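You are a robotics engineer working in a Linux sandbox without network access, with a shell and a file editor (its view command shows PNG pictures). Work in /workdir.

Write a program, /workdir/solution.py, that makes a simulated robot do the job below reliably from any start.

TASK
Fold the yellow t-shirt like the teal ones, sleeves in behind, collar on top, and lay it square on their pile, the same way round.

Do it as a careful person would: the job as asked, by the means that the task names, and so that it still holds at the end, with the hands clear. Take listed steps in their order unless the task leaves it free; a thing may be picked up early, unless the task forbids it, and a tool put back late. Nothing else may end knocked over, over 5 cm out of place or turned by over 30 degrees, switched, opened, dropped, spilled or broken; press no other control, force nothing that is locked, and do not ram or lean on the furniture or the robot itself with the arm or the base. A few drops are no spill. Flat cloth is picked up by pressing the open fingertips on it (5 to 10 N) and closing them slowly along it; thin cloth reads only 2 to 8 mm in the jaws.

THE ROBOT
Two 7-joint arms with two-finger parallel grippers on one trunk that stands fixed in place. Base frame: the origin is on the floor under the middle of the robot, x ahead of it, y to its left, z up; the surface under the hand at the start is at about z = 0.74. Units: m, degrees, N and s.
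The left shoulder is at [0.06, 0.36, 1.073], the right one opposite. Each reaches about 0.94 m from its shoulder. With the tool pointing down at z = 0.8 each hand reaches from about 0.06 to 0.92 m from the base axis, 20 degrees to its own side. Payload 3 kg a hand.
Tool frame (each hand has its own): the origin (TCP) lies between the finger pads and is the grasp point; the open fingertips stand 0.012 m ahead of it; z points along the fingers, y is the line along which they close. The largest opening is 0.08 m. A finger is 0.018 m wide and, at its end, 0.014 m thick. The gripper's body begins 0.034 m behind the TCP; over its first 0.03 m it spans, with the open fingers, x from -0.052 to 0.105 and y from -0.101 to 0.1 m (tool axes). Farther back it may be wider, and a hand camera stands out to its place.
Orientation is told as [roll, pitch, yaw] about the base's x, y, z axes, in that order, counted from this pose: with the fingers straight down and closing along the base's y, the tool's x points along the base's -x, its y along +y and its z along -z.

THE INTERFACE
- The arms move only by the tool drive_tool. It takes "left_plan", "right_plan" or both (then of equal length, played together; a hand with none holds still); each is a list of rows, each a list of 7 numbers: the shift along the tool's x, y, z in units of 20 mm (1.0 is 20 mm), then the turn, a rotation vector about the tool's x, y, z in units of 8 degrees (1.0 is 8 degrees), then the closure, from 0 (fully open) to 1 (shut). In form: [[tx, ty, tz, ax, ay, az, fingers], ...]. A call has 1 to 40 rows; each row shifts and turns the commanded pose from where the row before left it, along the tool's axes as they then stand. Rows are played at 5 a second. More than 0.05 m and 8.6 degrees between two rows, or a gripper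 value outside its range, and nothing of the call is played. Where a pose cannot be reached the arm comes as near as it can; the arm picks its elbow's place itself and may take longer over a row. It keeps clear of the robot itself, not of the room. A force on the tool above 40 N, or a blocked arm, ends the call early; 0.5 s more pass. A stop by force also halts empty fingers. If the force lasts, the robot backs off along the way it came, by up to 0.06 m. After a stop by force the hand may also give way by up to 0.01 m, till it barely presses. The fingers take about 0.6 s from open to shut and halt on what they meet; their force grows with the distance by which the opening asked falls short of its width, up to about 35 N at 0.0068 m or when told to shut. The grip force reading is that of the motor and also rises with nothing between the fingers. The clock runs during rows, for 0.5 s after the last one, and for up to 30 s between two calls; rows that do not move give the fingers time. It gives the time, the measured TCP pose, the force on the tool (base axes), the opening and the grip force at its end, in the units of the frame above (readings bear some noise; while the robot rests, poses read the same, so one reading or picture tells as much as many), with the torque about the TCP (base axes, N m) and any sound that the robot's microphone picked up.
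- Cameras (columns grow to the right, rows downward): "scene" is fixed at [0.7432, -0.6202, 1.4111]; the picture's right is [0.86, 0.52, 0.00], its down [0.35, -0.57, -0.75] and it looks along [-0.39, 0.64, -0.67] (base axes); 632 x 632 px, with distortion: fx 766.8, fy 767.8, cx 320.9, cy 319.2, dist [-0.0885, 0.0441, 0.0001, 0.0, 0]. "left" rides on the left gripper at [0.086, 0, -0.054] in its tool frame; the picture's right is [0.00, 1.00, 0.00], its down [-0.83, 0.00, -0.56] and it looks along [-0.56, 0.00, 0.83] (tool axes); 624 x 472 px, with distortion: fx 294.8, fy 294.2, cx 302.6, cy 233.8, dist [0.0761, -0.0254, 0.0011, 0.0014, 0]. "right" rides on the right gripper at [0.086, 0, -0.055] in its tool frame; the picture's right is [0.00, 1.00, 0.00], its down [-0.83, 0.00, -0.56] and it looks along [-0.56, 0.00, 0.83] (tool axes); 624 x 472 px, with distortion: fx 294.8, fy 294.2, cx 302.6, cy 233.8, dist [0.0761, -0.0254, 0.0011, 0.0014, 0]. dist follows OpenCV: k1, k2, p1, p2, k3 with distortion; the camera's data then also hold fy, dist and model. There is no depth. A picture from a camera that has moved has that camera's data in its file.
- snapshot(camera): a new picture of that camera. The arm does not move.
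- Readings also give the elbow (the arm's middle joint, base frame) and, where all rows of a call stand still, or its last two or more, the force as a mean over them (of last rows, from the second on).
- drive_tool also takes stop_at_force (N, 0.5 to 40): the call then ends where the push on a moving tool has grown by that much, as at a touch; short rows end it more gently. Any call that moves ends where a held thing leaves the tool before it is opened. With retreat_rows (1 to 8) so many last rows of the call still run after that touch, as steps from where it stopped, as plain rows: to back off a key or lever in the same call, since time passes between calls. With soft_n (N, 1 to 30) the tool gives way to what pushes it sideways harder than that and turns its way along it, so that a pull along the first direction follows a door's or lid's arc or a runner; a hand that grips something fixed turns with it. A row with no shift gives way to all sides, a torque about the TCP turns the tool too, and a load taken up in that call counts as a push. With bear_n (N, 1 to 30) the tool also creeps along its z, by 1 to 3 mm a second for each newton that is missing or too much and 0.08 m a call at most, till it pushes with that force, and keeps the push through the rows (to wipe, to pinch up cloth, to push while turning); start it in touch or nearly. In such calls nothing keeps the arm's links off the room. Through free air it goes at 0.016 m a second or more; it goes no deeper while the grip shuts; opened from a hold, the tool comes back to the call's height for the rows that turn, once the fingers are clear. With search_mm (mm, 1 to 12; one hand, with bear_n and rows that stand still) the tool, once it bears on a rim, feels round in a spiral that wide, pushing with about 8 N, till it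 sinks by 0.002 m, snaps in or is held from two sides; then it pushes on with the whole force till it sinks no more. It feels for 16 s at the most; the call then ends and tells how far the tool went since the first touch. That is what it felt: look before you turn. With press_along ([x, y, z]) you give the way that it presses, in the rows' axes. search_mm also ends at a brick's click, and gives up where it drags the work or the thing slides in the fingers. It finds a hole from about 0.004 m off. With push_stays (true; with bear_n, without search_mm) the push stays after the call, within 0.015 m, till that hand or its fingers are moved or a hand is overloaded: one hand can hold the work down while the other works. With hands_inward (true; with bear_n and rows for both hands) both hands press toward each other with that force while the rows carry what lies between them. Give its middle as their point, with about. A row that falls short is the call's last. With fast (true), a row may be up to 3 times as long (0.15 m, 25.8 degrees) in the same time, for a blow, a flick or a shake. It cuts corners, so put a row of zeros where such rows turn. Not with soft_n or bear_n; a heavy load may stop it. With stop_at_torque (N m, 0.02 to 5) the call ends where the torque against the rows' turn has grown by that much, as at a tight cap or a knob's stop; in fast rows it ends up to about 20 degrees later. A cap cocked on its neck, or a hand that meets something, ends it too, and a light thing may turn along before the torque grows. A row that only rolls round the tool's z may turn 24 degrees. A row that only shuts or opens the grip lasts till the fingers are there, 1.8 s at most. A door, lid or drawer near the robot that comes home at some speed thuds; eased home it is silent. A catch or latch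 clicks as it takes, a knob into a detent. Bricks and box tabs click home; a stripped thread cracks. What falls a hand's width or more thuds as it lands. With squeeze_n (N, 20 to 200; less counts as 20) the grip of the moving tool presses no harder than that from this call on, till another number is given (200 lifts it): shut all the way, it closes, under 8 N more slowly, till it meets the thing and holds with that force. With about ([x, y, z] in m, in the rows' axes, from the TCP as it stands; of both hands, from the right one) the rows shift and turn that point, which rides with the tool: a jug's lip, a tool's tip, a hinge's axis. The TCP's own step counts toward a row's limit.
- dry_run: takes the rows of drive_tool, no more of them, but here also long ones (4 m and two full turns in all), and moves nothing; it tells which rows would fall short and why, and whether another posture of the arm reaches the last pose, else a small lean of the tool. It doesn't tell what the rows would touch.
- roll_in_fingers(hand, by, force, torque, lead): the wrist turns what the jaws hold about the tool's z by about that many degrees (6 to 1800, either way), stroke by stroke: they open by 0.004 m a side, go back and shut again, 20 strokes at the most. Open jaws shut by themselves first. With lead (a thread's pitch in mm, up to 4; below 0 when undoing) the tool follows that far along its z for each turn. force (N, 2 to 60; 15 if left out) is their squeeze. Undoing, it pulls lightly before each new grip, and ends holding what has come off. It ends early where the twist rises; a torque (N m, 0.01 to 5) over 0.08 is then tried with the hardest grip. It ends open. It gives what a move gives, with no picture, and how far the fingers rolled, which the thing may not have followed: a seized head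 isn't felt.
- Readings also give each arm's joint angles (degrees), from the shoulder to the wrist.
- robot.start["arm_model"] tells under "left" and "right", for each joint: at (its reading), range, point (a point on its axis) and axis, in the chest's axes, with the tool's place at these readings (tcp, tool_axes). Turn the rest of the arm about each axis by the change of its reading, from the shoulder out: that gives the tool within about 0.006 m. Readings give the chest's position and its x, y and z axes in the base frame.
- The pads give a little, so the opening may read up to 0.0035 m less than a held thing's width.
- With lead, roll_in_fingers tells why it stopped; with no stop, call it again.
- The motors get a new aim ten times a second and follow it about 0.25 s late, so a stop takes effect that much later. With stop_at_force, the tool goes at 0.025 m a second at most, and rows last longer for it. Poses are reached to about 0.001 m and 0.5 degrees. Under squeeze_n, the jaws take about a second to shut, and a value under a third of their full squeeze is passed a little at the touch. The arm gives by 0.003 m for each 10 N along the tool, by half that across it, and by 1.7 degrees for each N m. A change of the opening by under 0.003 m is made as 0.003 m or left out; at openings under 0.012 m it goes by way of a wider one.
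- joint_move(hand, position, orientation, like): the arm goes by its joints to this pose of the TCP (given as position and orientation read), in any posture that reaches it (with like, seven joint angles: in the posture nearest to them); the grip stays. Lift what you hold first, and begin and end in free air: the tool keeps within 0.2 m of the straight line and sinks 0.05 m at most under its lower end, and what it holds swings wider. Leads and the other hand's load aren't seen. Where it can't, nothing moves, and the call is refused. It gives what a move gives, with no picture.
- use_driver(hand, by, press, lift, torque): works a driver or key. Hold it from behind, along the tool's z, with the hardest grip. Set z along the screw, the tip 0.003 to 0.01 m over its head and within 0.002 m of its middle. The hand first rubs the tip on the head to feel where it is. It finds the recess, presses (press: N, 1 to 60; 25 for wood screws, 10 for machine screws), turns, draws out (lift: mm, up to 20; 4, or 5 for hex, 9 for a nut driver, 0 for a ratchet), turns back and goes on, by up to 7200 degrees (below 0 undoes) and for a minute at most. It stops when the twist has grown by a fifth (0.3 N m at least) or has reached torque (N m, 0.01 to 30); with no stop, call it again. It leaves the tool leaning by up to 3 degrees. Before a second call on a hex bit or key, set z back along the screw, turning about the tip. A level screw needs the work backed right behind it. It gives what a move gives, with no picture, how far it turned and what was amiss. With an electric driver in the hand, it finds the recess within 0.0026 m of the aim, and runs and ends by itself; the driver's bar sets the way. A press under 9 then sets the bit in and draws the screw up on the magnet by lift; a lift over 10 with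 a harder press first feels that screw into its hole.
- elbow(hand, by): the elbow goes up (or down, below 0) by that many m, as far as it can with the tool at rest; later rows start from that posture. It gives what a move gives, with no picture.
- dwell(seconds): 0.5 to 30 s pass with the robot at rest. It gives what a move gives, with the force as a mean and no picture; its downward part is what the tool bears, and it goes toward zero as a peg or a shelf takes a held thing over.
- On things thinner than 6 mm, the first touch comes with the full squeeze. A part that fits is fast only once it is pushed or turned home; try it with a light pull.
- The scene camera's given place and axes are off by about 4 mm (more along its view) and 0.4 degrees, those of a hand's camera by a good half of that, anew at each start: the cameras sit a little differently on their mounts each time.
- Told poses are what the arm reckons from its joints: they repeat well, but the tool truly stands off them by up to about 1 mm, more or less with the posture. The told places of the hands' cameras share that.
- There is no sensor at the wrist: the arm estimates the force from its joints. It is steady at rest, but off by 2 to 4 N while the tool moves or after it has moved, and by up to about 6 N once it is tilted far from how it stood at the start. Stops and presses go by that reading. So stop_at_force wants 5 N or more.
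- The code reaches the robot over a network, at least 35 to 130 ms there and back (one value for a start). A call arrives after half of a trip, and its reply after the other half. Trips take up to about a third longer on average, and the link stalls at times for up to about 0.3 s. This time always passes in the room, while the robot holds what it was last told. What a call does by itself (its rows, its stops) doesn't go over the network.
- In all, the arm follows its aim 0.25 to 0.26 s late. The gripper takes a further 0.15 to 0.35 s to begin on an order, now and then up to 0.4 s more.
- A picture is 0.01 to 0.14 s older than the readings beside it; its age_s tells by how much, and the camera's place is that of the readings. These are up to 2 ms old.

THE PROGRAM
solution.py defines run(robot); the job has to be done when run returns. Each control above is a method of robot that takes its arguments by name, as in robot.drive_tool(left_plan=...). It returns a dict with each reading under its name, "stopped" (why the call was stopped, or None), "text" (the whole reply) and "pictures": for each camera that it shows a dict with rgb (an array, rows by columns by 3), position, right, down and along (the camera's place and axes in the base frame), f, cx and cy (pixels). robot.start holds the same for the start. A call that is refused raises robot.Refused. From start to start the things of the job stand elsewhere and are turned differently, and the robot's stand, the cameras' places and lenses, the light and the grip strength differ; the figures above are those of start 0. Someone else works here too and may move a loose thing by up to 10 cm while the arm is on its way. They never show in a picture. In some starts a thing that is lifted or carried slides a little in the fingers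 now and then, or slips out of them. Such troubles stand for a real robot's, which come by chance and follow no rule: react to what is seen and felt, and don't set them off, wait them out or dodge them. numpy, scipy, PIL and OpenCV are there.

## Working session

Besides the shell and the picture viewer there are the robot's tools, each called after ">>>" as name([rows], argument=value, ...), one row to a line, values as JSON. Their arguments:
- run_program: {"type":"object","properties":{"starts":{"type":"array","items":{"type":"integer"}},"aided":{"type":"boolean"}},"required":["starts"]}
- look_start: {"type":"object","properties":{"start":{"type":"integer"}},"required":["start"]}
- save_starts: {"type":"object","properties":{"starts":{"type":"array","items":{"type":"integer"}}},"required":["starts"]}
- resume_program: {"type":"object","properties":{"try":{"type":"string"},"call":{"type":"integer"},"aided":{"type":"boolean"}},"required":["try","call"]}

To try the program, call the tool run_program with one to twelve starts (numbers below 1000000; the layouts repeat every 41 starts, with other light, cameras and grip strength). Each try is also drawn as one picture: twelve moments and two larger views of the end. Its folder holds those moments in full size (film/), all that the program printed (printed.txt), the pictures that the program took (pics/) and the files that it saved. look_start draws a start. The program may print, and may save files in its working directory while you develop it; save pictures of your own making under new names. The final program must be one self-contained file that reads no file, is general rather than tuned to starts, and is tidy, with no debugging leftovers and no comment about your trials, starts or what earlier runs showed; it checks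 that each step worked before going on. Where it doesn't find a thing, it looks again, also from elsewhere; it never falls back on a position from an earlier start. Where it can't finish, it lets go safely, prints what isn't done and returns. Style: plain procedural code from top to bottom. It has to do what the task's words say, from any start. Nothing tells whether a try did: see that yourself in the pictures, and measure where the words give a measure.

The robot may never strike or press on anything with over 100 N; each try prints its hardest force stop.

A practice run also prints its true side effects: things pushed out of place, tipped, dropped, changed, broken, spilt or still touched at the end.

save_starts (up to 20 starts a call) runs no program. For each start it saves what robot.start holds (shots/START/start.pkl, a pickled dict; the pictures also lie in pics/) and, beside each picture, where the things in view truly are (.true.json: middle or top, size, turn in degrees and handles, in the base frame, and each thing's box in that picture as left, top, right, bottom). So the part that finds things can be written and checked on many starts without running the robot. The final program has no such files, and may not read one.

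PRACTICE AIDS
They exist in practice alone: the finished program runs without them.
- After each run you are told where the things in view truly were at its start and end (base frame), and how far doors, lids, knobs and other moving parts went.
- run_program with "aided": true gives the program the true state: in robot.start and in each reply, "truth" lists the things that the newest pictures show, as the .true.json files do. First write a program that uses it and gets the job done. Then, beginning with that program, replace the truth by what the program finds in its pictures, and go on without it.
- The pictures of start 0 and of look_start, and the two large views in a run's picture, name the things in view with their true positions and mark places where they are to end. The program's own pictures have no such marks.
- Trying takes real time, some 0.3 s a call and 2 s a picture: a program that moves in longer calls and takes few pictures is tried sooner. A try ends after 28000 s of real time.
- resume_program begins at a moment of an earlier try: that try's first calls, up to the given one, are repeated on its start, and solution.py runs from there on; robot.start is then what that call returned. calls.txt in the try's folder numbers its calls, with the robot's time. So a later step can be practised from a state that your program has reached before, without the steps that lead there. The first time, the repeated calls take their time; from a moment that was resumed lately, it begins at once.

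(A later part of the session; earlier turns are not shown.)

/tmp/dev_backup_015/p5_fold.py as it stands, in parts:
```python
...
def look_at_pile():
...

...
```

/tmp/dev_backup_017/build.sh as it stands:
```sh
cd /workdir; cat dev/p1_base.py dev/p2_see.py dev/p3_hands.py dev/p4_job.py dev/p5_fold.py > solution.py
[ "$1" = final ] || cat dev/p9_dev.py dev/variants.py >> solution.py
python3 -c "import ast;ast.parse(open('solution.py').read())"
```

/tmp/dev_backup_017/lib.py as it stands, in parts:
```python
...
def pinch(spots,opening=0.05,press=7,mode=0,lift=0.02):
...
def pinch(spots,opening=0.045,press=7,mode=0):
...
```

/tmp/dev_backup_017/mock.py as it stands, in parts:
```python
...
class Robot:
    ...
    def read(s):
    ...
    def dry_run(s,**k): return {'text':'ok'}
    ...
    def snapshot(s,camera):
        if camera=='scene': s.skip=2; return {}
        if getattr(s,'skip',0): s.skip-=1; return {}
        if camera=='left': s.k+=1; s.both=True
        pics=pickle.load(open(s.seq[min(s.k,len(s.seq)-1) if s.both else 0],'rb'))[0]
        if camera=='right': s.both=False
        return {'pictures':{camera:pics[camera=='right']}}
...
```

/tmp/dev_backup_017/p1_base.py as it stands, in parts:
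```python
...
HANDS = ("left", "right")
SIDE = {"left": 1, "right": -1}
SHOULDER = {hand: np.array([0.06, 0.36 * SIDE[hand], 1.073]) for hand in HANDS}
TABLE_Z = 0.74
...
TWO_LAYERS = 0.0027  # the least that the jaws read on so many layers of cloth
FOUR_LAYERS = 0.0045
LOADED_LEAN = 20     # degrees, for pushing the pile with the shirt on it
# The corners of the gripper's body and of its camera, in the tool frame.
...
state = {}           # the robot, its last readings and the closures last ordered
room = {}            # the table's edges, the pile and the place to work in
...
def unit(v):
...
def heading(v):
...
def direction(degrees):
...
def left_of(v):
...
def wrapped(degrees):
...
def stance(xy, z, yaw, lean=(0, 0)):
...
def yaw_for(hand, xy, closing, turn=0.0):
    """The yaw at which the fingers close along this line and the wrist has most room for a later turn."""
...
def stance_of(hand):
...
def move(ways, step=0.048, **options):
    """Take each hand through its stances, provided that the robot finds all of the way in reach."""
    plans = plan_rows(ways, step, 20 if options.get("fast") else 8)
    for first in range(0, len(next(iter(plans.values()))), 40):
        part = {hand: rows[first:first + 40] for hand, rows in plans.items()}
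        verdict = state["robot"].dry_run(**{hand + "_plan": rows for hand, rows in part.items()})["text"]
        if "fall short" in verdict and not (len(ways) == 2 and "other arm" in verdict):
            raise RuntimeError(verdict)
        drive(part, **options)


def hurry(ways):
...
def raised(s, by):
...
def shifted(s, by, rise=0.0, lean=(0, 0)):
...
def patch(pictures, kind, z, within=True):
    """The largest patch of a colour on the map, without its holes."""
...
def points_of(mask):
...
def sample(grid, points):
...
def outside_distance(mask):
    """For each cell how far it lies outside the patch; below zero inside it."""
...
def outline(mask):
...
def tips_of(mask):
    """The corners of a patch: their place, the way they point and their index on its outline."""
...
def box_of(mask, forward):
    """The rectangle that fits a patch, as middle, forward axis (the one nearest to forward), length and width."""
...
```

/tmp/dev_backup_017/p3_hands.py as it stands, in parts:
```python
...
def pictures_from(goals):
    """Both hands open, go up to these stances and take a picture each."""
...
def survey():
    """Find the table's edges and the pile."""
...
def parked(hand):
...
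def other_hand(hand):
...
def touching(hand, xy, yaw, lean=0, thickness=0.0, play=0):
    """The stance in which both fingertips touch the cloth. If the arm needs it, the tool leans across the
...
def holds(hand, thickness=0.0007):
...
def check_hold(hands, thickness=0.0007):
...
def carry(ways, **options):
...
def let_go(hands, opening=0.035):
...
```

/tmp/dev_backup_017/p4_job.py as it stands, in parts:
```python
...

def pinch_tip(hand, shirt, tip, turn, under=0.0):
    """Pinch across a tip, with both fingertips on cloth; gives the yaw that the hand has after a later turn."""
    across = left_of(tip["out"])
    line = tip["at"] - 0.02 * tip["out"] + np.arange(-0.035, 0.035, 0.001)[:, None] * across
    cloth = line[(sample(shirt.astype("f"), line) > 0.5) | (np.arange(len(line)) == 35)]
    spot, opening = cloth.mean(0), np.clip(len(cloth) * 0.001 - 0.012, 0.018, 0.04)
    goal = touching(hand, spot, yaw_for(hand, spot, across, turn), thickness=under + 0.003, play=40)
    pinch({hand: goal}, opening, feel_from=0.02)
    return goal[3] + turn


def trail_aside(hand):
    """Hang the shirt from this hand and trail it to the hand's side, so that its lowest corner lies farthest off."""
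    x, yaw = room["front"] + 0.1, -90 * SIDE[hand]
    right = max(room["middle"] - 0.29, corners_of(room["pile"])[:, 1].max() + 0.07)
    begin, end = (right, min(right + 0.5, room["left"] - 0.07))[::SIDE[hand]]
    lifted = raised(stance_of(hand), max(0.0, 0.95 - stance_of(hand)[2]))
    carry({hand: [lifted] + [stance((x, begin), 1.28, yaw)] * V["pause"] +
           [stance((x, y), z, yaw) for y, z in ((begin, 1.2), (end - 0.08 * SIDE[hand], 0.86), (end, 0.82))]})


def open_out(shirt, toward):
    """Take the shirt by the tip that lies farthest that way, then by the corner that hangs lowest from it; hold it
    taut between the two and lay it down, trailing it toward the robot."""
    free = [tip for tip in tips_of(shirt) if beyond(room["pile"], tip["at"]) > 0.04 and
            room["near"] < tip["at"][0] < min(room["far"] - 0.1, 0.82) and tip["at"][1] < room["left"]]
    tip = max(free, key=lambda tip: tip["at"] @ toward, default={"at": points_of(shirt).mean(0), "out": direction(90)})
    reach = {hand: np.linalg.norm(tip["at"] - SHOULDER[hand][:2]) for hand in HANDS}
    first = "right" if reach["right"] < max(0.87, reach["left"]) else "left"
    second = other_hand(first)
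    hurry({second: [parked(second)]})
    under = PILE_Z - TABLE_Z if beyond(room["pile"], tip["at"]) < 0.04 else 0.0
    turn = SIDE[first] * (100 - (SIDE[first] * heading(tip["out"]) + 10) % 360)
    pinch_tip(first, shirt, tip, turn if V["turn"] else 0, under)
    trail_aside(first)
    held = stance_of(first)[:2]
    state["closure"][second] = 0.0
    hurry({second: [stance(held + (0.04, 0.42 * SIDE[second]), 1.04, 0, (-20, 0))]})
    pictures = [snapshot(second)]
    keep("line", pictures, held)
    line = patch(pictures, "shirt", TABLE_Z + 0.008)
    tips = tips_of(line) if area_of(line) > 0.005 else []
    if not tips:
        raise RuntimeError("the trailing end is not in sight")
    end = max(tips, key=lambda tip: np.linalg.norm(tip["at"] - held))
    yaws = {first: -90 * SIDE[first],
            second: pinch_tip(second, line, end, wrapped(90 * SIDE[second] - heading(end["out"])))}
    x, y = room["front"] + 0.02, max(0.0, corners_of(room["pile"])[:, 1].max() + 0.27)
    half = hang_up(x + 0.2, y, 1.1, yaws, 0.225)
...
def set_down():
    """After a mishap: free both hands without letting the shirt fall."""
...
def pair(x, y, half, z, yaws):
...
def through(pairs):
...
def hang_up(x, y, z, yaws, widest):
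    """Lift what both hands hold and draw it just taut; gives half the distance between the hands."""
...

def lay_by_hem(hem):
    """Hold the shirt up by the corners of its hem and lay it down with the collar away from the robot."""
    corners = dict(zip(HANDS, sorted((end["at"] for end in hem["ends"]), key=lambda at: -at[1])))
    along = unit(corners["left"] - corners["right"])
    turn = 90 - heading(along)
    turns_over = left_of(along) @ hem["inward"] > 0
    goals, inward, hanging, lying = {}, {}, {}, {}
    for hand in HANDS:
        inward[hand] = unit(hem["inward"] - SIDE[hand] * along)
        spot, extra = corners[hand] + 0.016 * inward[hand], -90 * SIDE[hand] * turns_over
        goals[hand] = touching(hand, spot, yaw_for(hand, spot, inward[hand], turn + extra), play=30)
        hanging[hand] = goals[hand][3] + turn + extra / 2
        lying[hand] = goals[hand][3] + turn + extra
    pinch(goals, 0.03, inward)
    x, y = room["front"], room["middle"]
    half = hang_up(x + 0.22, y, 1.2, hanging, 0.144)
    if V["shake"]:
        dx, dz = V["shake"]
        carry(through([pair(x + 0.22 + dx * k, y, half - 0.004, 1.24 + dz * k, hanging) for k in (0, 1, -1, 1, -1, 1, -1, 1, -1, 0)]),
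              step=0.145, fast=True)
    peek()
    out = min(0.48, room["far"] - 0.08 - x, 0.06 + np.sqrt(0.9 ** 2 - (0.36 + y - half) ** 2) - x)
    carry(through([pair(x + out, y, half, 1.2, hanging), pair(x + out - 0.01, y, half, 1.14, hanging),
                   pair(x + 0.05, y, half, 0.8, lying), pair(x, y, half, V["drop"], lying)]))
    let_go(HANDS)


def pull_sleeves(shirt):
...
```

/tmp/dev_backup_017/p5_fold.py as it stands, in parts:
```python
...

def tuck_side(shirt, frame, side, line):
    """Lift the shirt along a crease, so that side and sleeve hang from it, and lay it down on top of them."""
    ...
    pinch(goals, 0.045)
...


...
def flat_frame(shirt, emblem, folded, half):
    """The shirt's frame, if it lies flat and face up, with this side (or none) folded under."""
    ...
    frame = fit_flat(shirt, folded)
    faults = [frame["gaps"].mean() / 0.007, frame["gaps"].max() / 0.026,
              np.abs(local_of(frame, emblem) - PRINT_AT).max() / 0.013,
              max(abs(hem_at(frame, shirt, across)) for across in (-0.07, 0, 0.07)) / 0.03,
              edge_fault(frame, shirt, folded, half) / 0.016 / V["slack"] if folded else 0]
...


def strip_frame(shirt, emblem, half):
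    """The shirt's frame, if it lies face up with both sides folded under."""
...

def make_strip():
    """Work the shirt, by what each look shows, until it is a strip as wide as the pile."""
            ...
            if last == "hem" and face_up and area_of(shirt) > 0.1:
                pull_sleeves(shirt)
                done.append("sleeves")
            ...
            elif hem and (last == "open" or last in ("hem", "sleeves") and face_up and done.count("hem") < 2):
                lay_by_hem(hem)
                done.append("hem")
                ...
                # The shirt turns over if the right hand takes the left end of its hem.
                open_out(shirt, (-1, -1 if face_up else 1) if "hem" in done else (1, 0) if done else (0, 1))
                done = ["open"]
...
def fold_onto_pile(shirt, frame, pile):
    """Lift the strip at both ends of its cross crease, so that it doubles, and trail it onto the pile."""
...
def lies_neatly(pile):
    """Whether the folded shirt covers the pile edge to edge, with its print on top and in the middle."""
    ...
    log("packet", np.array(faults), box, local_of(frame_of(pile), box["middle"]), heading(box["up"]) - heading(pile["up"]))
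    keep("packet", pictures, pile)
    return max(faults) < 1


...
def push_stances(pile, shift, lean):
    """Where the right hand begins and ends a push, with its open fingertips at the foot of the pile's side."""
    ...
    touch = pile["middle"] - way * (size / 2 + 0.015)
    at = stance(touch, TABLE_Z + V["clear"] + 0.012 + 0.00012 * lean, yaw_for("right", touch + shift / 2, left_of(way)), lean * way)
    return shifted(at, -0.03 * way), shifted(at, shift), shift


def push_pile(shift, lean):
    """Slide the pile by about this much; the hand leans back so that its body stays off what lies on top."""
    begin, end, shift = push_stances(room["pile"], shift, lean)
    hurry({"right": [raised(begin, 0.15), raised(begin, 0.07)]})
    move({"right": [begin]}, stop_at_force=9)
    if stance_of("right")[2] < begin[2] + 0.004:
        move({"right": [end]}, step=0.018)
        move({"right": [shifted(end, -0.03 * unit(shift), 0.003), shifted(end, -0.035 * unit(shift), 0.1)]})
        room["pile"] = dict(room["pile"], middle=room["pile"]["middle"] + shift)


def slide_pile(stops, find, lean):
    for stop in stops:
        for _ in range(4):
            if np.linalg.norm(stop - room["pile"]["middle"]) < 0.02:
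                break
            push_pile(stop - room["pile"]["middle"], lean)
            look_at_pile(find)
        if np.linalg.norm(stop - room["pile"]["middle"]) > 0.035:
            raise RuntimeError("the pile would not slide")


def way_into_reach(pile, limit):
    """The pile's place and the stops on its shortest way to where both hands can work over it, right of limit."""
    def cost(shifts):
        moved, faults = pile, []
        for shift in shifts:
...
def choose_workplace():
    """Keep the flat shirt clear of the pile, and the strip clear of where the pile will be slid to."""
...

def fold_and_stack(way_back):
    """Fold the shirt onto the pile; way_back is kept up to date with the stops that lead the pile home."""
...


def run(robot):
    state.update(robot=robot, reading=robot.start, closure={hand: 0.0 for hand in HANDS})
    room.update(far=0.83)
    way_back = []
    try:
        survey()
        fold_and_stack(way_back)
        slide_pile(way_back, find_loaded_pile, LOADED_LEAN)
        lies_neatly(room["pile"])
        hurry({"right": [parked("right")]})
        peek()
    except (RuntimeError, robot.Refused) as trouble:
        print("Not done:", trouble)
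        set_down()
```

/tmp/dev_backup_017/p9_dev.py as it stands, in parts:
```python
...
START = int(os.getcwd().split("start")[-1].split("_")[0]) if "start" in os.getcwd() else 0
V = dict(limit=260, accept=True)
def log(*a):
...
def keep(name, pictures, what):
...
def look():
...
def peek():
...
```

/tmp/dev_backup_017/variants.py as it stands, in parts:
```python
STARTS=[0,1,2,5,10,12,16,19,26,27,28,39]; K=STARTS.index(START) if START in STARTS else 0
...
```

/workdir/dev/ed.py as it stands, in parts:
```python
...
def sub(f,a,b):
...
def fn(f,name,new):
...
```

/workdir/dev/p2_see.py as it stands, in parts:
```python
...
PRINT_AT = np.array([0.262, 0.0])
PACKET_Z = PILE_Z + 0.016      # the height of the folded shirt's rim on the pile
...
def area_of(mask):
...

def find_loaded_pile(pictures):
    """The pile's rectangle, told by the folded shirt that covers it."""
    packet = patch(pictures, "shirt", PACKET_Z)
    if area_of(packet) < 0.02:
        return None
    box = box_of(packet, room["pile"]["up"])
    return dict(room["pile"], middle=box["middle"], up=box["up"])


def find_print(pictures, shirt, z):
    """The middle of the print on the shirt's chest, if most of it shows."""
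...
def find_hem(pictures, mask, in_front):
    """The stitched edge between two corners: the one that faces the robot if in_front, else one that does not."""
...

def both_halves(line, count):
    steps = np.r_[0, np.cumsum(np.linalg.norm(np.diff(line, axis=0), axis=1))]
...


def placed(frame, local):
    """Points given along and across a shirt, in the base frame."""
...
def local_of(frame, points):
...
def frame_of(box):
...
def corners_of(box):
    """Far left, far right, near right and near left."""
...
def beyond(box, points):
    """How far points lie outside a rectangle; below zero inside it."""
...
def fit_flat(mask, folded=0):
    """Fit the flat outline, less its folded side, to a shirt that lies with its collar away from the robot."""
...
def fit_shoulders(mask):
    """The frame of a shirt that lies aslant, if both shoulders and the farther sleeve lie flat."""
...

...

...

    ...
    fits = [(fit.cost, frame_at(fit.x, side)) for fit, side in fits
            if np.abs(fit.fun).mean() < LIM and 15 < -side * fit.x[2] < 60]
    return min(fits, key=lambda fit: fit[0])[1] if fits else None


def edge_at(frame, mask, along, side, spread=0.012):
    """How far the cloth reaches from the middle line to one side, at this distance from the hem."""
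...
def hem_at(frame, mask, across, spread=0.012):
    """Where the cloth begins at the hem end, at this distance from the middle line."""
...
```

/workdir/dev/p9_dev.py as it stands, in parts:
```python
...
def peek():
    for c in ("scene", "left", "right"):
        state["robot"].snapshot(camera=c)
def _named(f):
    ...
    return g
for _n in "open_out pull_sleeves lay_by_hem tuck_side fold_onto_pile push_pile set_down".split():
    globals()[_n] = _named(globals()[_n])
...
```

View /workdir/dev/o.png

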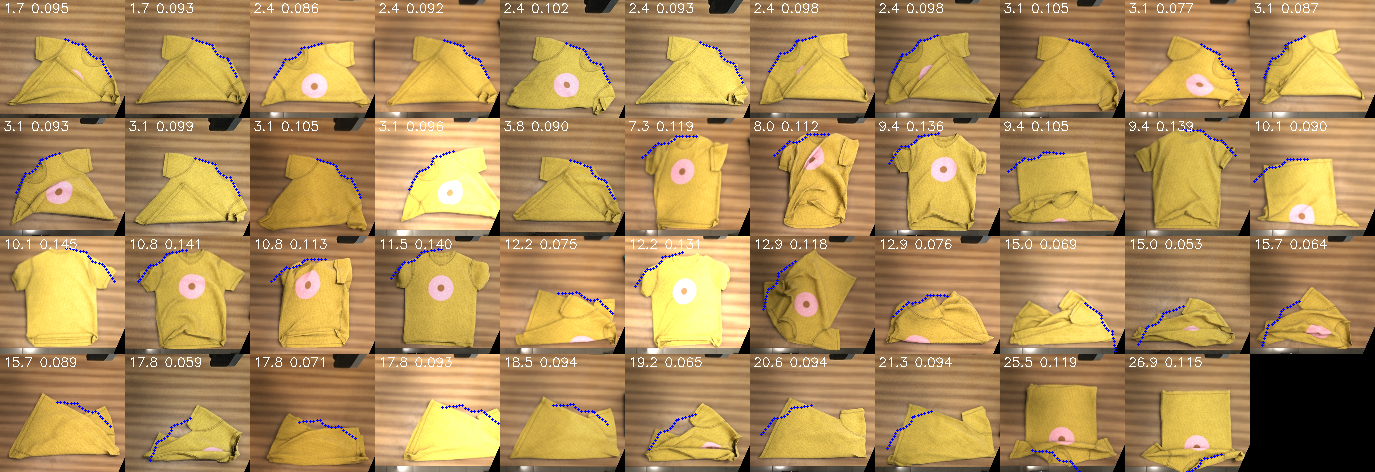

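```bash
cd /workdir && python3 - <<'E'
exec(open('dev/ed.py').read())
sub('p2_see.py','< LIM and','< 0.0055 and')
sub('p1_base.py','LOADED_LEAN = 20 ','LOADED_LEAN = 12 ')
fn('p4_job.py','pinch_tip','''
def pinch_tip(hand, shirt, tip, turn):
    """Pinch across a tip, with both fingertips on cloth; gives the yaw that the hand has after a later turn."""
    across = left_of(tip["out"])
    line = tip["at"] - 0.02 * tip["out"] + np.arange(-0.035, 0.035, 0.001)[:, None] * across
    cloth = line[(sample(shirt.astype("f"), line) > 0.5) | (np.arange(len(line)) == 35)]
    spot, opening = cloth.mean(0), np.clip(len(cloth) * 0.001 - 0.012, 0.018, 0.04)
    goal = touching(hand, spot, yaw_for(hand, spot, across, turn), thickness=0.003, play=60)
    pinch({hand: goal}, opening, feel_from=0.07 if beyond(room["pile"], spot) < 0.04 else 0.02)
    return goal[3] + turn


def take_tip(shirt, toward, hand):
    """Pinch the tip that lies farthest that way, with this hand if it reaches, and trail the shirt aside by it."""
    free = [tip for tip in tips_of(shirt) if room["near"] < tip["at"][0] < min(room["far"] - 0.1, 0.85) and
            tip["at"][1] < room["left"]]
    tip = max(free, key=lambda tip: tip["at"] @ toward, default={"at": points_of(shirt).mean(0), "out": direction(90)})
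    if np.linalg.norm(tip["at"] - SHOULDER[hand][:2]) > 0.87 and tip["at"][1] * SIDE[hand] < 0:
        hand = other_hand(hand)
    hurry({other_hand(hand): [parked(other_hand(hand))]})
    pinch_tip(hand, shirt, tip, SIDE[hand] * (100 - (SIDE[hand] * heading(tip["out"]) + 10) % 360))
    trail_aside(hand)
    return hand
''')
sub('p4_job.py','* V["pause"] +','* 6 +')
fn('p4_job.py','open_out','''
def open_out(shirt, toward):
    """Take the shirt by a tip, then by the corner that hangs lowest from it; hold it taut between the two and
    lay it down, trailing it toward the robot."""
    first = take_tip(shirt, toward, "right")
    second, held = other_hand(first), stance_of(first)[:2]
    state["closure"][second] = 0.0
    hurry({second: [stance(held + (0.04, 0.42 * SIDE[second]), 1.04, 0, (-20, 0))]})
    pictures = [snapshot(second)]
    keep("line", pictures, held)
    line = patch(pictures, "shirt", TABLE_Z + 0.008)
    if area_of(line) < 0.005:
        raise RuntimeError("the trailing end is not in sight")
    end = far_end(line, held)
    yaws = {first: -90 * SIDE[first],
            second: pinch_tip(second, line, end, wrapped(90 * SIDE[second] - heading(end["out"])))}
    x, y = room["front"] + 0.02, max(0.0, corners_of(room["pile"])[:, 1].max() + 0.27)
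    half = hang_up(x + 0.2, y, 1.1, yaws, 0.22)
    carry(through([pair(x + out, y, half, z, yaws) for out, z in ((0.32, 1.09), (0.3, 1.03), (0.05, 0.8), (0, 0.775))]))
    let_go(HANDS)
''')
sub('p2_see.py','def both_halves(','''def far_end(mask, held):
    """The tip of a patch that lies farthest from where it is held."""
    rim, cloth = outline(mask), points_of(mask)
    away = np.linalg.norm(rim - held, axis=1)
    at = rim[(away > away.max() - 0.007) & (np.linalg.norm(rim - rim[away.argmax()], axis=1) < 0.04)].mean(0)
    at = rim[np.linalg.norm(rim - at, axis=1).argmin()]
    return {"at": at, "out": unit(at - cloth[np.linalg.norm(cloth - at, axis=1) < 0.036].mean(0))}


def both_halves(''')
fn('p4_job.py','lay_by_hem','''
def lay_by_hem(hem):
    """Hold the shirt up by the corners of its hem and lay it down with the collar away from the robot."""
    corners = dict(zip(HANDS, sorted((end["at"] for end in hem["ends"]), key=lambda at: -at[1])))
    along = unit(corners["left"] - corners["right"])
    turn = 90 - heading(along)
    turns_over = left_of(along) @ hem["inward"] > 0
    goals, inward, hanging, lying = {}, {}, {}, {}
    for hand in HANDS:
        inward[hand] = unit(hem["inward"] - SIDE[hand] * along)
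        spot, extra = corners[hand] + (0.027 if V["across"] else 0.016) * inward[hand], -90 * SIDE[hand] * turns_over
        if V["across"]:
            extra = -extra
        closing = left_of(inward[hand]) if V["across"] else inward[hand]
        goals[hand] = touching(hand, spot, yaw_for(hand, spot, closing, turn + extra), play=60)
        hanging[hand] = goals[hand][3] + turn + extra / 2
        lying[hand] = goals[hand][3] + turn + extra
    pinch(goals, 0.034 if V["across"] else 0.03, None if V["across"] else inward)
    x, y = room["front"], room["middle"]
    half = hang_up(x + 0.22, y, 1.2, hanging, 0.137 if V["across"] else 0.144)
    peek()
    out = min(0.48, room["far"] - 0.08 - x, 0.06 + np.sqrt(0.9 ** 2 - (0.36 + y - half) ** 2) - x)
    carry(through([pair(x + out, y, half, 1.195, hanging), pair(x + out, y, half, 1.18, hanging),
                   pair(x + out - 0.045, y, half, 1.14, hanging),
                   pair(x + 0.05, y, half, 0.795, lying), pair(x, y, half, 0.775, lying)]))
    let_go(HANDS)
''')
fn('p4_job.py','pull_sleeves','''
def lay_by_shoulders(shirt, frame):
    """Hold the shirt up by its shoulders, so that front and back hang evenly, and lay it down hem first."""
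    field, turn = outside_distance(shirt), -heading(frame["up"])
    goals, inward = {}, {}
    for hand in HANDS:
        inward[hand] = -direction(30 * SIDE[hand] - turn)
        line = placed(frame, (0.393, 0.132 * SIDE[hand])) + np.arange(-0.02, 0.06, 0.001)[:, None] * inward[hand]
        spot = line[np.argmin(np.abs(sample(field, line) + 0.018))]
        goals[hand] = touching(hand, spot, -55 * SIDE[hand] - turn, play=20)
    pinch(goals, 0.03, inward)
    x, y = room["front"], room["middle"]
    yaws = {hand: -55 * SIDE[hand] for hand in HANDS}
    half = hang_up(x + 0.1, y, 1.16, yaws, 0.124)
    peek()
    carry(through([pair(x + out, y, half, z, yaws) for out, z in
                   ((-0.06, 1.16), (-0.06, 1.14), (-0.015, 1.1), (0.33, 0.795), (0.375, 0.775), (0.37, 0.765))]))
    let_go(HANDS)
''')
fn('p5_fold.py','tuck_side','''
def tuck_side(shirt, frame, side, half, mishaps):
    """Lift the shirt along a crease, so that side and sleeve hang from it, and lay it down on top of them."""
    far_hand, near_hand = HANDS[::side]
    out, yaw = side * left_of(frame["up"]), heading(frame["up"])

    def on_crease(along, half):
        other = edge_at(frame, shirt, min(along, 0.36), -side) if side < 0 else half
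        return placed(frame, (along, side * (half - 0.003 + np.clip(half - other, -0.008, 0.008))))

    low = on_crease(hem_at(frame, shirt, side * half) + 0.045 + 0.015 * mishaps, half - 0.005)
    low += frame["up"] * max(0.0, room["near"] + 0.018 - low[0])
    high = on_crease(0.385 - 0.008 * mishaps, half)
    reach = np.linalg.norm(high - SHOULDER[far_hand][:2])
    high -= frame["up"] * max(0.0, reach - 0.865)
    goals = {far_hand: touching(far_hand, high, yaw - 180 * side * (reach > 0.82)),
             near_hand: touching(near_hand, low, yaw)}
    pinch(goals, 0.045)
    check_hold(HANDS, TWO_LAYERS)
    way = [(0.03, 0.04, 0), (0.12, 0.15, 0), (0.15, 0.15, 0), (0.15, 0.15, 0), (0.15, 0.15, 0),
           (0.09, 0.12, 0), (0.015, 0.045, 8), (0.0, 0.012, 12)]
    taut = {far_hand: frame["up"] * V["taut"] / 3, near_hand: -frame["up"] * V["taut"] * 2 / 3}
    carry({hand: [shifted(goals[hand], taut[hand] - out * inward, rise, -out * lean) for inward, rise, lean in way]
           for hand in HANDS}, step=0.03)
    let_go(HANDS)
    move({near_hand: [shifted(stance_of(near_hand), -0.12 * out, 0.03)]})
''')
sub('p5_fold.py','PRINT_AT).max() / 0.013,','PRINT_AT).max() / V["shear"],')
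sub('p5_fold.py','for across in (-0.07, 0, 0.07)) / 0.03,','for across in (-0.07, 0, 0.07)) / 0.035,')
sub('p5_fold.py','frame["gaps"].mean() / 0.007','frame["gaps"].mean() / 0.008')
fn('p5_fold.py','make_strip','''
def next_step(done, mishaps):
    """Look at the shirt and do what brings it nearer to a strip; gives the steps done since it was last opened
    out, or None if it is a strip already."""
    half = room["pile"]["width"] / 2 + 0.004
    pictures, shirt = look()
    emblem = find_print(pictures, shirt, TABLE_Z + 0.008)
    if strip_frame(shirt, emblem, half):
        return None
    face_up = area_of(patch(pictures, "pink", TABLE_Z + 0.008, shirt)) > 0.0002
    last = done[-1] if done and mishaps < 3 else None
    log("area", area_of(shirt), emblem, face_up, done)
    for folded in (1, 0) if last else ():
        frame = flat_frame(shirt, emblem, folded, half)
        if frame and not (V["force"] and done == ["open", "hem"]):
            tuck_side(shirt, frame, -1 if folded else 1, half, mishaps)
            return done + ["tuck"]
    # The shirt turns over if the right hand takes it by a corner of its left side.
    toward = (-1, -1 if face_up else 1) if len(done) > 1 else (1, 0) if done else (0, 1)
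    shoulders = hem = None
    if last == "open":
        shoulders = fit_shoulders(shirt)
        hem = None if shoulders else find_hem(pictures, shirt, False)
        toward = direction(heading(shoulders["up"]) + 55) if shoulders else toward
    elif last == "hem" and len(done) < 5:
        frame = fit_flat(shirt)
        shoulders = frame if emblem is not None and np.abs(local_of(frame, emblem) - PRINT_AT).max() < 0.035 else None
    elif last == "shoulders":
        hem = find_hem(pictures, shirt, True)
    if shoulders and face_up:
        lay_by_shoulders(shirt, shoulders)
        return done + ["shoulders"]
    if hem:
        lay_by_hem(hem)
        return done + ["hem"]
    open_out(shirt, direction(heading(toward) + 100 * max(0, mishaps - 3)))
    return ["open"]


def make_strip():
    """Work the shirt until it is a strip as wide as the pile, face up and with the sleeves behind."""
    done, mishaps = [], 0
    for _ in range(24):
        try:
            done, mishaps = next_step(done, mishaps), 0
        except RuntimeError as trouble:
            log("trouble", trouble)
            mishaps += 1
            if any(holds(hand) and stance_of(hand)[2] > 0.8 for hand in HANDS):
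                done = []
            set_down()
        if done is None:
            return
    raise RuntimeError("the shirt would not lie flat with its sleeves folded in")
''')
sub('p5_fold.py','TABLE_Z + V["clear"] + 0.012 + 0.00012 * lean','TABLE_Z + 0.0155 + 0.00012 * lean')
fn('p5_fold.py','push_pile','''
def push_pile(shift, lean):
    """Slide the pile by about this much; the hand leans back so that its body stays off what lies on top."""
    begin, end, shift = push_stances(room["pile"], shift, lean)
    hurry({"right": [raised(begin, 0.15), raised(begin, 0.07)]})
    for goal, force in ((begin, 9), (shifted(begin, 0.04 * unit(shift)), 14)):
        move({"right": [goal]}, stop_at_force=force)
        if np.linalg.norm((stance_of("right") - goal)[:3]) > 0.004:
            break
    else:
        move({"right": [end]}, step=0.018)
        room["pile"] = dict(room["pile"], middle=room["pile"]["middle"] + shift)
    move({"right": [shifted(stance_of("right"), -0.03 * unit(shift), rise) for rise in (0.003, 0.1)]})
''')
fn('p5_fold.py','slide_pile','''
def slide_pile(stops, find, lean):
    """Push the pile from stop to stop, measuring it after each push; tells whether it got to the last one."""
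    for stop in stops:
        for attempt in range(4):
            if np.linalg.norm(stop - room["pile"]["middle"]) < 0.02:
                break
            try:
                push_pile(stop - room["pile"]["middle"], max(0, lean - 4 * attempt))
            except RuntimeError as trouble:
                log("trouble", trouble)
                set_down()
            look_at_pile(find)
    return not stops or np.linalg.norm(stops[-1] - room["pile"]["middle"]) < 0.04
''')
fn('p5_fold.py','fold_and_stack','''
def stack():
    """Fold the strip onto the pile; tells whether it lies there neatly."""
    for _ in range(3):
        pile = room["pile"]
        pictures, shirt = look()
        frame = strip_frame(shirt, find_print(pictures, shirt, TABLE_Z + 0.008), pile["width"] / 2 + 0.004)
        if frame is None:
            break
        try:
            fold_onto_pile(shirt, frame, pile)
            return lies_neatly(pile) or V["accept"]
        except RuntimeError as trouble:
            log("trouble", trouble)
            set_down()
    return False


def clear_pile():
    """Take the shirt off the pile and away from it."""
    for attempt in range(5):
        shirt = look()[1]
        if beyond(room["pile"], outline(shirt)).min() > 0.05:
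            return
        try:
            let_go([take_tip(shirt, direction(50 + 40 * attempt), "left")])
        except RuntimeError:
            set_down()


def fold_and_stack():
    """Both hands cannot reach over the pile where it stands, so it is slid toward them and back again."""
    for _ in range(4):
        choose_workplace()
        make_strip()
        stops = way_into_reach(look_at_pile(find_pile), room["middle"] - 0.125)
        way_home = stops[-2::-1]
        slide_pile(stops[1:], find_pile, 0)
        if stack():
            if not slide_pile(way_home, find_loaded_pile, LOADED_LEAN):
                raise RuntimeError("the shirt lies on the pile, but the pile is not back in its place")
            if lies_neatly(room["pile"]) or V["accept"]:
                return
            way_home = stops[:1]
        clear_pile()
        look_at_pile(find_pile)
        if not slide_pile(way_home, find_pile, 0):
            raise RuntimeError("the shirt is not on the pile, and the pile is not back in its place")
    raise RuntimeError("the shirt would not lie neatly on the pile")
''')
fn('p5_fold.py','run','''
def run(robot):
    state.update(robot=robot, reading=robot.start, closure={hand: 0.0 for hand in HANDS})
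    room.update(far=0.83)
    try:
        survey()
        fold_and_stack()
        print("The t-shirt lies folded on the pile.")
    except RuntimeError as trouble:
        print("Not done:", trouble)
    try:
        if any(holds(hand) for hand in HANDS):
            set_down()
        pictures_from({hand: parked(hand) for hand in HANDS})
    except RuntimeError as trouble:
        print("Not done: the hands are not parked:", trouble)
''')
sub('p5_fold.py','''    keep("packet", pictures, pile)
''','''    keep("packet", pictures, pile)
    room["under"] = local_of(frame_of(box), pile["middle"]), heading(pile["up"]) - heading(box["up"])
''')
fn('p2_see.py','find_loaded_pile','''
def find_loaded_pile(pictures):
    """The pile's rectangle, told by the folded shirt that covers it and by how the pile lies under that."""
    packet = patch(pictures, "shirt", PACKET_Z)
    if area_of(packet) < 0.02:
        return None
    box, (offset, turn) = box_of(packet, room["pile"]["up"]), room["under"]
    return dict(room["pile"], middle=placed(frame_of(box), offset), up=direction(heading(box["up"]) + turn))
''')
fn('p1_base.py','drive','''
def call(control, plans, **options):
    robot = state["robot"]
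    try:
        return getattr(robot, control)(**{hand + "_plan": rows for hand, rows in plans.items()}, **options)
    except robot.Refused as refusal:
        raise RuntimeError(str(refusal))


def drive(plans, **options):
    reply = state["reading"] = call("drive_tool", plans, **options)
    for hand, rows in plans.items():
        state["closure"][hand] = rows[-1][6]
    if "out of reach" in reply["text"]:
        raise RuntimeError("a hand fell short")
    if reply["stopped"] and "as was asked" not in reply["stopped"]:
        raise RuntimeError(reply["stopped"])
''')
sub('p1_base.py','''state["robot"].dry_run(**{hand + "_plan": rows for hand, rows in part.items()})["text"]''','''call("dry_run", part)["text"]''')
sub('p9_dev.py','open_out pull_sleeves','open_out lay_by_shoulders clear_pile')
sub('p9_dev.py','''    for c in ("scene", "left", "right"):
        state["robot"].snapshot(camera=c)''','''    state["robot"].snapshot(camera="scene")''')
sub('mock.py',"s.skip=2; return","return")
open('dev/variants.py','w').write('''STARTS=[3,4,6,7,8,9,11,13,14,15,17,18]; K=STARTS.index(START) if START in STARTS else 0
V.update(slack=1.7, limit=290, taut=[0.008,0.018][K//4%2], across=K%2, force=K//2%2, shear=0.028)
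''')
E
sh dev/build.sh; python3 dev/mock.py 7 006_start11/{survey,l0} 016_start28/{l01,l02,l03,l03,l04,l05} 2>&1 | sed -n '22,70p' | cut -c1-170;  python3 dev/mock.py 4 006_start11/{survey,l0} 016_start28/l01 017_start2/l03 2>&1 | sed -n '22,34p' | cut -c1-170
```

```text
38.2     6 fast l [0.478 0.17  1.17 ] [-0. -8.  0.] w80.0 F[0 0 0] r [ 0.478 -0.17   1.17 ] [ 0. -8. -0.] w80.0 F[0 0 0] 
38.2 LOOK 1 []
38.2 area 0.0694 None True ['open']
38.2 == lay_by_hem
41.1     12 fast l [0.471 0.186 0.761] [-76.   0.   0.] w34.0 F[0 0 0] r [0.664 0.069 0.761] [194.   0.  -0.] w34.0 F[0 0 0] 
44.4     14 bear_n l [0.471 0.186 0.761] [-76.   0.   0.] w3.0 F[0 0 0] r [0.664 0.069 0.761] [194.   0.  -0.] w3.0 F[0 0 0] 
48.5     18 l [0.603 0.108 1.2  ] [-90.  16.  -8.] w3.0 F[0 0 0] r [ 0.603 -0.108  1.2  ] [90. 16.  8.] w3.0 F[0 0 0] 
49.6     3 stop_at_force l [0.603 0.137 1.2  ] [-90.  17.  -7.] w3.0 F[0 0 0] r [ 0.603 -0.137  1.2  ] [90. 17.  7.] w3.0 F[0 0 0] 
55.9     29 l [0.383 0.133 0.775] [-45.  -0.   0.] w3.0 F[0 0 0] r [ 0.383 -0.133  0.775] [45. -0. -0.] w3.0 F[0 0 0] 
57.0     3 l [0.383 0.133 0.825] [-45.  -0.   0.] w35.0 F[0 0 0] r [ 0.383 -0.133  0.825] [45. -0. -0.] w35.0 F[0 0 0] 
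58.5     5 fast l [0.478 0.17  1.17 ] [ 0. -8.  0.] w80.0 F[0 0 0] r [ 0.478 -0.17   1.17 ] [ 0. -8.  0.] w80.0 F[0 0 0] 
58.5 LOOK 2 []
58.5 strip [0.045 0.206 9.611 8.046] 0.3058
58.5 area 0.1347 [ 0.673 -0.002] True ['open', 'hem']
58.5 flat 1 [0.353 0.287 0.255 0.172 4.893] [0.258 0.007]
58.5 flat 0 [0.438 0.44  0.385 0.156 0.   ] [0.26  0.011]
58.5 == lay_by_shoulders
60.4     7 fast l [0.785 0.096 0.761] [-59.   0.   0.] w30.0 F[0 0 0] r [ 0.777 -0.141  0.761] [51. -0. -0.] w30.0 F[0 0 0] 
63.7     14 bear_n l [0.772 0.088 0.761] [-59.   0.   0.] w3.0 F[0 0 0] r [ 0.765 -0.131  0.761] [51. -0. -0.] w3.0 F[0 0 0] 
66.6     12 l [0.483 0.105 1.16 ] [-55.   0.   0.] w3.0 F[0 0 0] r [ 0.483 -0.105  1.16 ] [55. -0. -0.] w3.0 F[0 0 0] 
67.3     1 stop_at_force l [0.483 0.124 1.16 ] [-55.   0.   0.] w3.0 F[0 0 0] r [ 0.483 -0.124  1.16 ] [55. -0. -0.] w3.0 F[0 0 0] 
71.8     20 l [0.753 0.12  0.765] [-55.   0.   0.] w3.0 F[0 0 0] r [ 0.753 -0.12   0.765] [55. -0. -0.] w3.0 F[0 0 0] 
72.9     3 l [0.753 0.12  0.815] [-55.   0.   0.] w35.0 F[0 0 0] r [ 0.753 -0.12   0.815] [55. -0. -0.] w35.0 F[0 0 0] 
74.6     6 fast l [0.478 0.17  1.17 ] [ 0. -8. -0.] w80.0 F[0 0 0] r [ 0.478 -0.17   1.17 ] [ 0. -8. -0.] w80.0 F[0 0 0] 
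74.6 LOOK 3 []
74.6 strip [0.045 0.206 9.611 8.046] 0.3058
74.6 area 0.1347 [ 0.673 -0.002] True ['open', 'hem', 'shoulders']
74.6 flat 1 [0.353 0.287 0.255 0.172 4.893] [0.258 0.007]
74.6 flat 0 [0.438 0.44  0.385 0.156 0.   ] [0.26  0.011]
74.6 == tuck_side
76.7     8 fast l [0.803 0.068 0.761] [-4.  6. -0.] w45.0 F[0 0 0] r [0.459 0.086 0.761] [-4.  0.  0.] w45.0 F[0 0 0] 
80.6     17 bear_n l [0.803 0.068 0.761] [-4.  6. -0.] w3.0 F[0 0 0] r [0.459 0.086 0.761] [-4.  0.  0.] w3.0 F[0 0 0] 
85.1     20 l [0.806 0.068 0.767] [ -4.   5. -12.] w3.0 F[0 0 0] r [0.454 0.087 0.767] [ -4.  -1. -12.] w3.0 F[0 0 0] 
86.2     3 l [0.801 0.079 0.816] [ -4.   5. -12.] w35.0 F[0 0 0] r [0.454 0.097 0.816] [ -4.  -1. -12.] w35.0 F[0 0 0] 
87.3     3 r [ 0.446 -0.023  0.846] [ -4.  -1. -12.] w35.0 F[0 0 0] 
89.2     7 fast l [0.478 0.17  1.17 ] [-0. -8. -0.] w80.0 F[0 0 0] r [ 0.478 -0.17   1.17 ] [ 0. -8. -0.] w80.0 F[0 0 0] 
89.2 LOOK 4 []
89.2 strip [0.012 1.881 2.353 6.527] 0.2457
89.2 area 0.1058 [0.679 0.005] True ['open', 'hem', 'shoulders', 'tuck']
89.2 flat 1 [0.19  0.259 0.155 0.141 0.649] [ 0.265 -0.004]
89.2 == tuck_side
91.3     8 fast r [ 0.797 -0.09   0.761] [-1.  3. -0.] w45.0 F[0 0 0] l [ 0.457 -0.066  0.761] [-1. -0.  0.] w45.0 F[0 0 0] 
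95.2     17 bear_n r [ 0.797 -0.09   0.761] [-1.  3. -0.] w3.0 F[0 0 0] l [ 0.457 -0.066  0.761] [-1. -0.  0.] w3.0 F[0 0 0] 
99.5     19 l [ 0.452 -0.066  0.767] [-1.  0. 12.] w3.0 F[0 0 0] r [ 0.8   -0.09   0.767] [-1.  3. 12.] w3.0 F[0 0 0] 
100.6     3 l [ 0.452 -0.076  0.816] [-1.  0. 12.] w35.0 F[0 0 0] r [ 0.797 -0.1    0.816] [-1.  3. 12.] w35.0 F[0 0 0] 
101.7     3 l [0.453 0.044 0.846] [-1.  0. 12.] w35.0 F[0 0 0] 
103.6     7 fast l [0.478 0.17  1.17 ] [ 0. -8. -0.] w80.0 F[0 0 0] r [ 0.478 -0.17   1.17 ] [ 0. -8.  0.] w80.0 F[0 0 0] 
103.6 LOOK 5 []
103.6 strip [0.129 0.389 0.482 0.91 ] 0.175
38.2     6 fast l [0.478 0.17  1.17 ] [-0. -8.  0.] w80.0 F[0 0 0] r [ 0.478 -0.17   1.17 ] [ 0. -8. -0.] w80.0 F[0 0 0] 
38.2 LOOK 1 []
38.2 strip [ 2.945  2.392 17.03  10.231] 0.4444
38.2 area 0.1018 [ 0.427 -0.017] True ['open']
38.2 flat 1 [1.792 1.3   1.714 3.873 5.709] [0.214 0.006]
38.2 flat 0 [1.734 4.18  2.274 3.765 0.   ] [ 0.24  -0.064]
38.2 == lay_by_shoulders
40.3     8 fast l [ 0.592 -0.014  0.761] [-98.   0.   0.] w30.0 F[0 0 0] r [ 0.429 -0.194  0.761] [12.  0.  0.] w30.0 F[0 0 0] 
43.6     14 bear_n l [ 0.577 -0.012  0.761] [-98.   0.   0.] w3.0 F[0 0 0] r [ 0.426 -0.179  0.761] [12.  0.  0.] w3.0 F[0 0 0] 
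46.1     10 l [0.483 0.107 1.16 ] [-55.   0.   0.] w3.0 F[0 0 0] r [ 0.483 -0.107  1.16 ] [55.  0. -0.] w3.0 F[0 0 0] 
46.8     1 stop_at_force l [0.483 0.124 1.16 ] [-55.   0.   0.] w3.0 F[0 0 0] r [ 0.483 -0.124  1.16 ] [55.  0. -0.] w3.0 F[0 0 0] 
51.3     20 l [0.753 0.12  0.765] [-55.   0.   0.] w3.0 F[0 0 0] r [ 0.753 -0.12   0.765] [55.  0. -0.] w3.0 F[0 0 0] 
52.4     3 l [0.753 0.12  0.815] [-55.   0.   0.] w35.0 F[0 0 0] r [ 0.753 -0.12   0.815] [55.  0. -0.] w35.0 F[0 0 0] 
```

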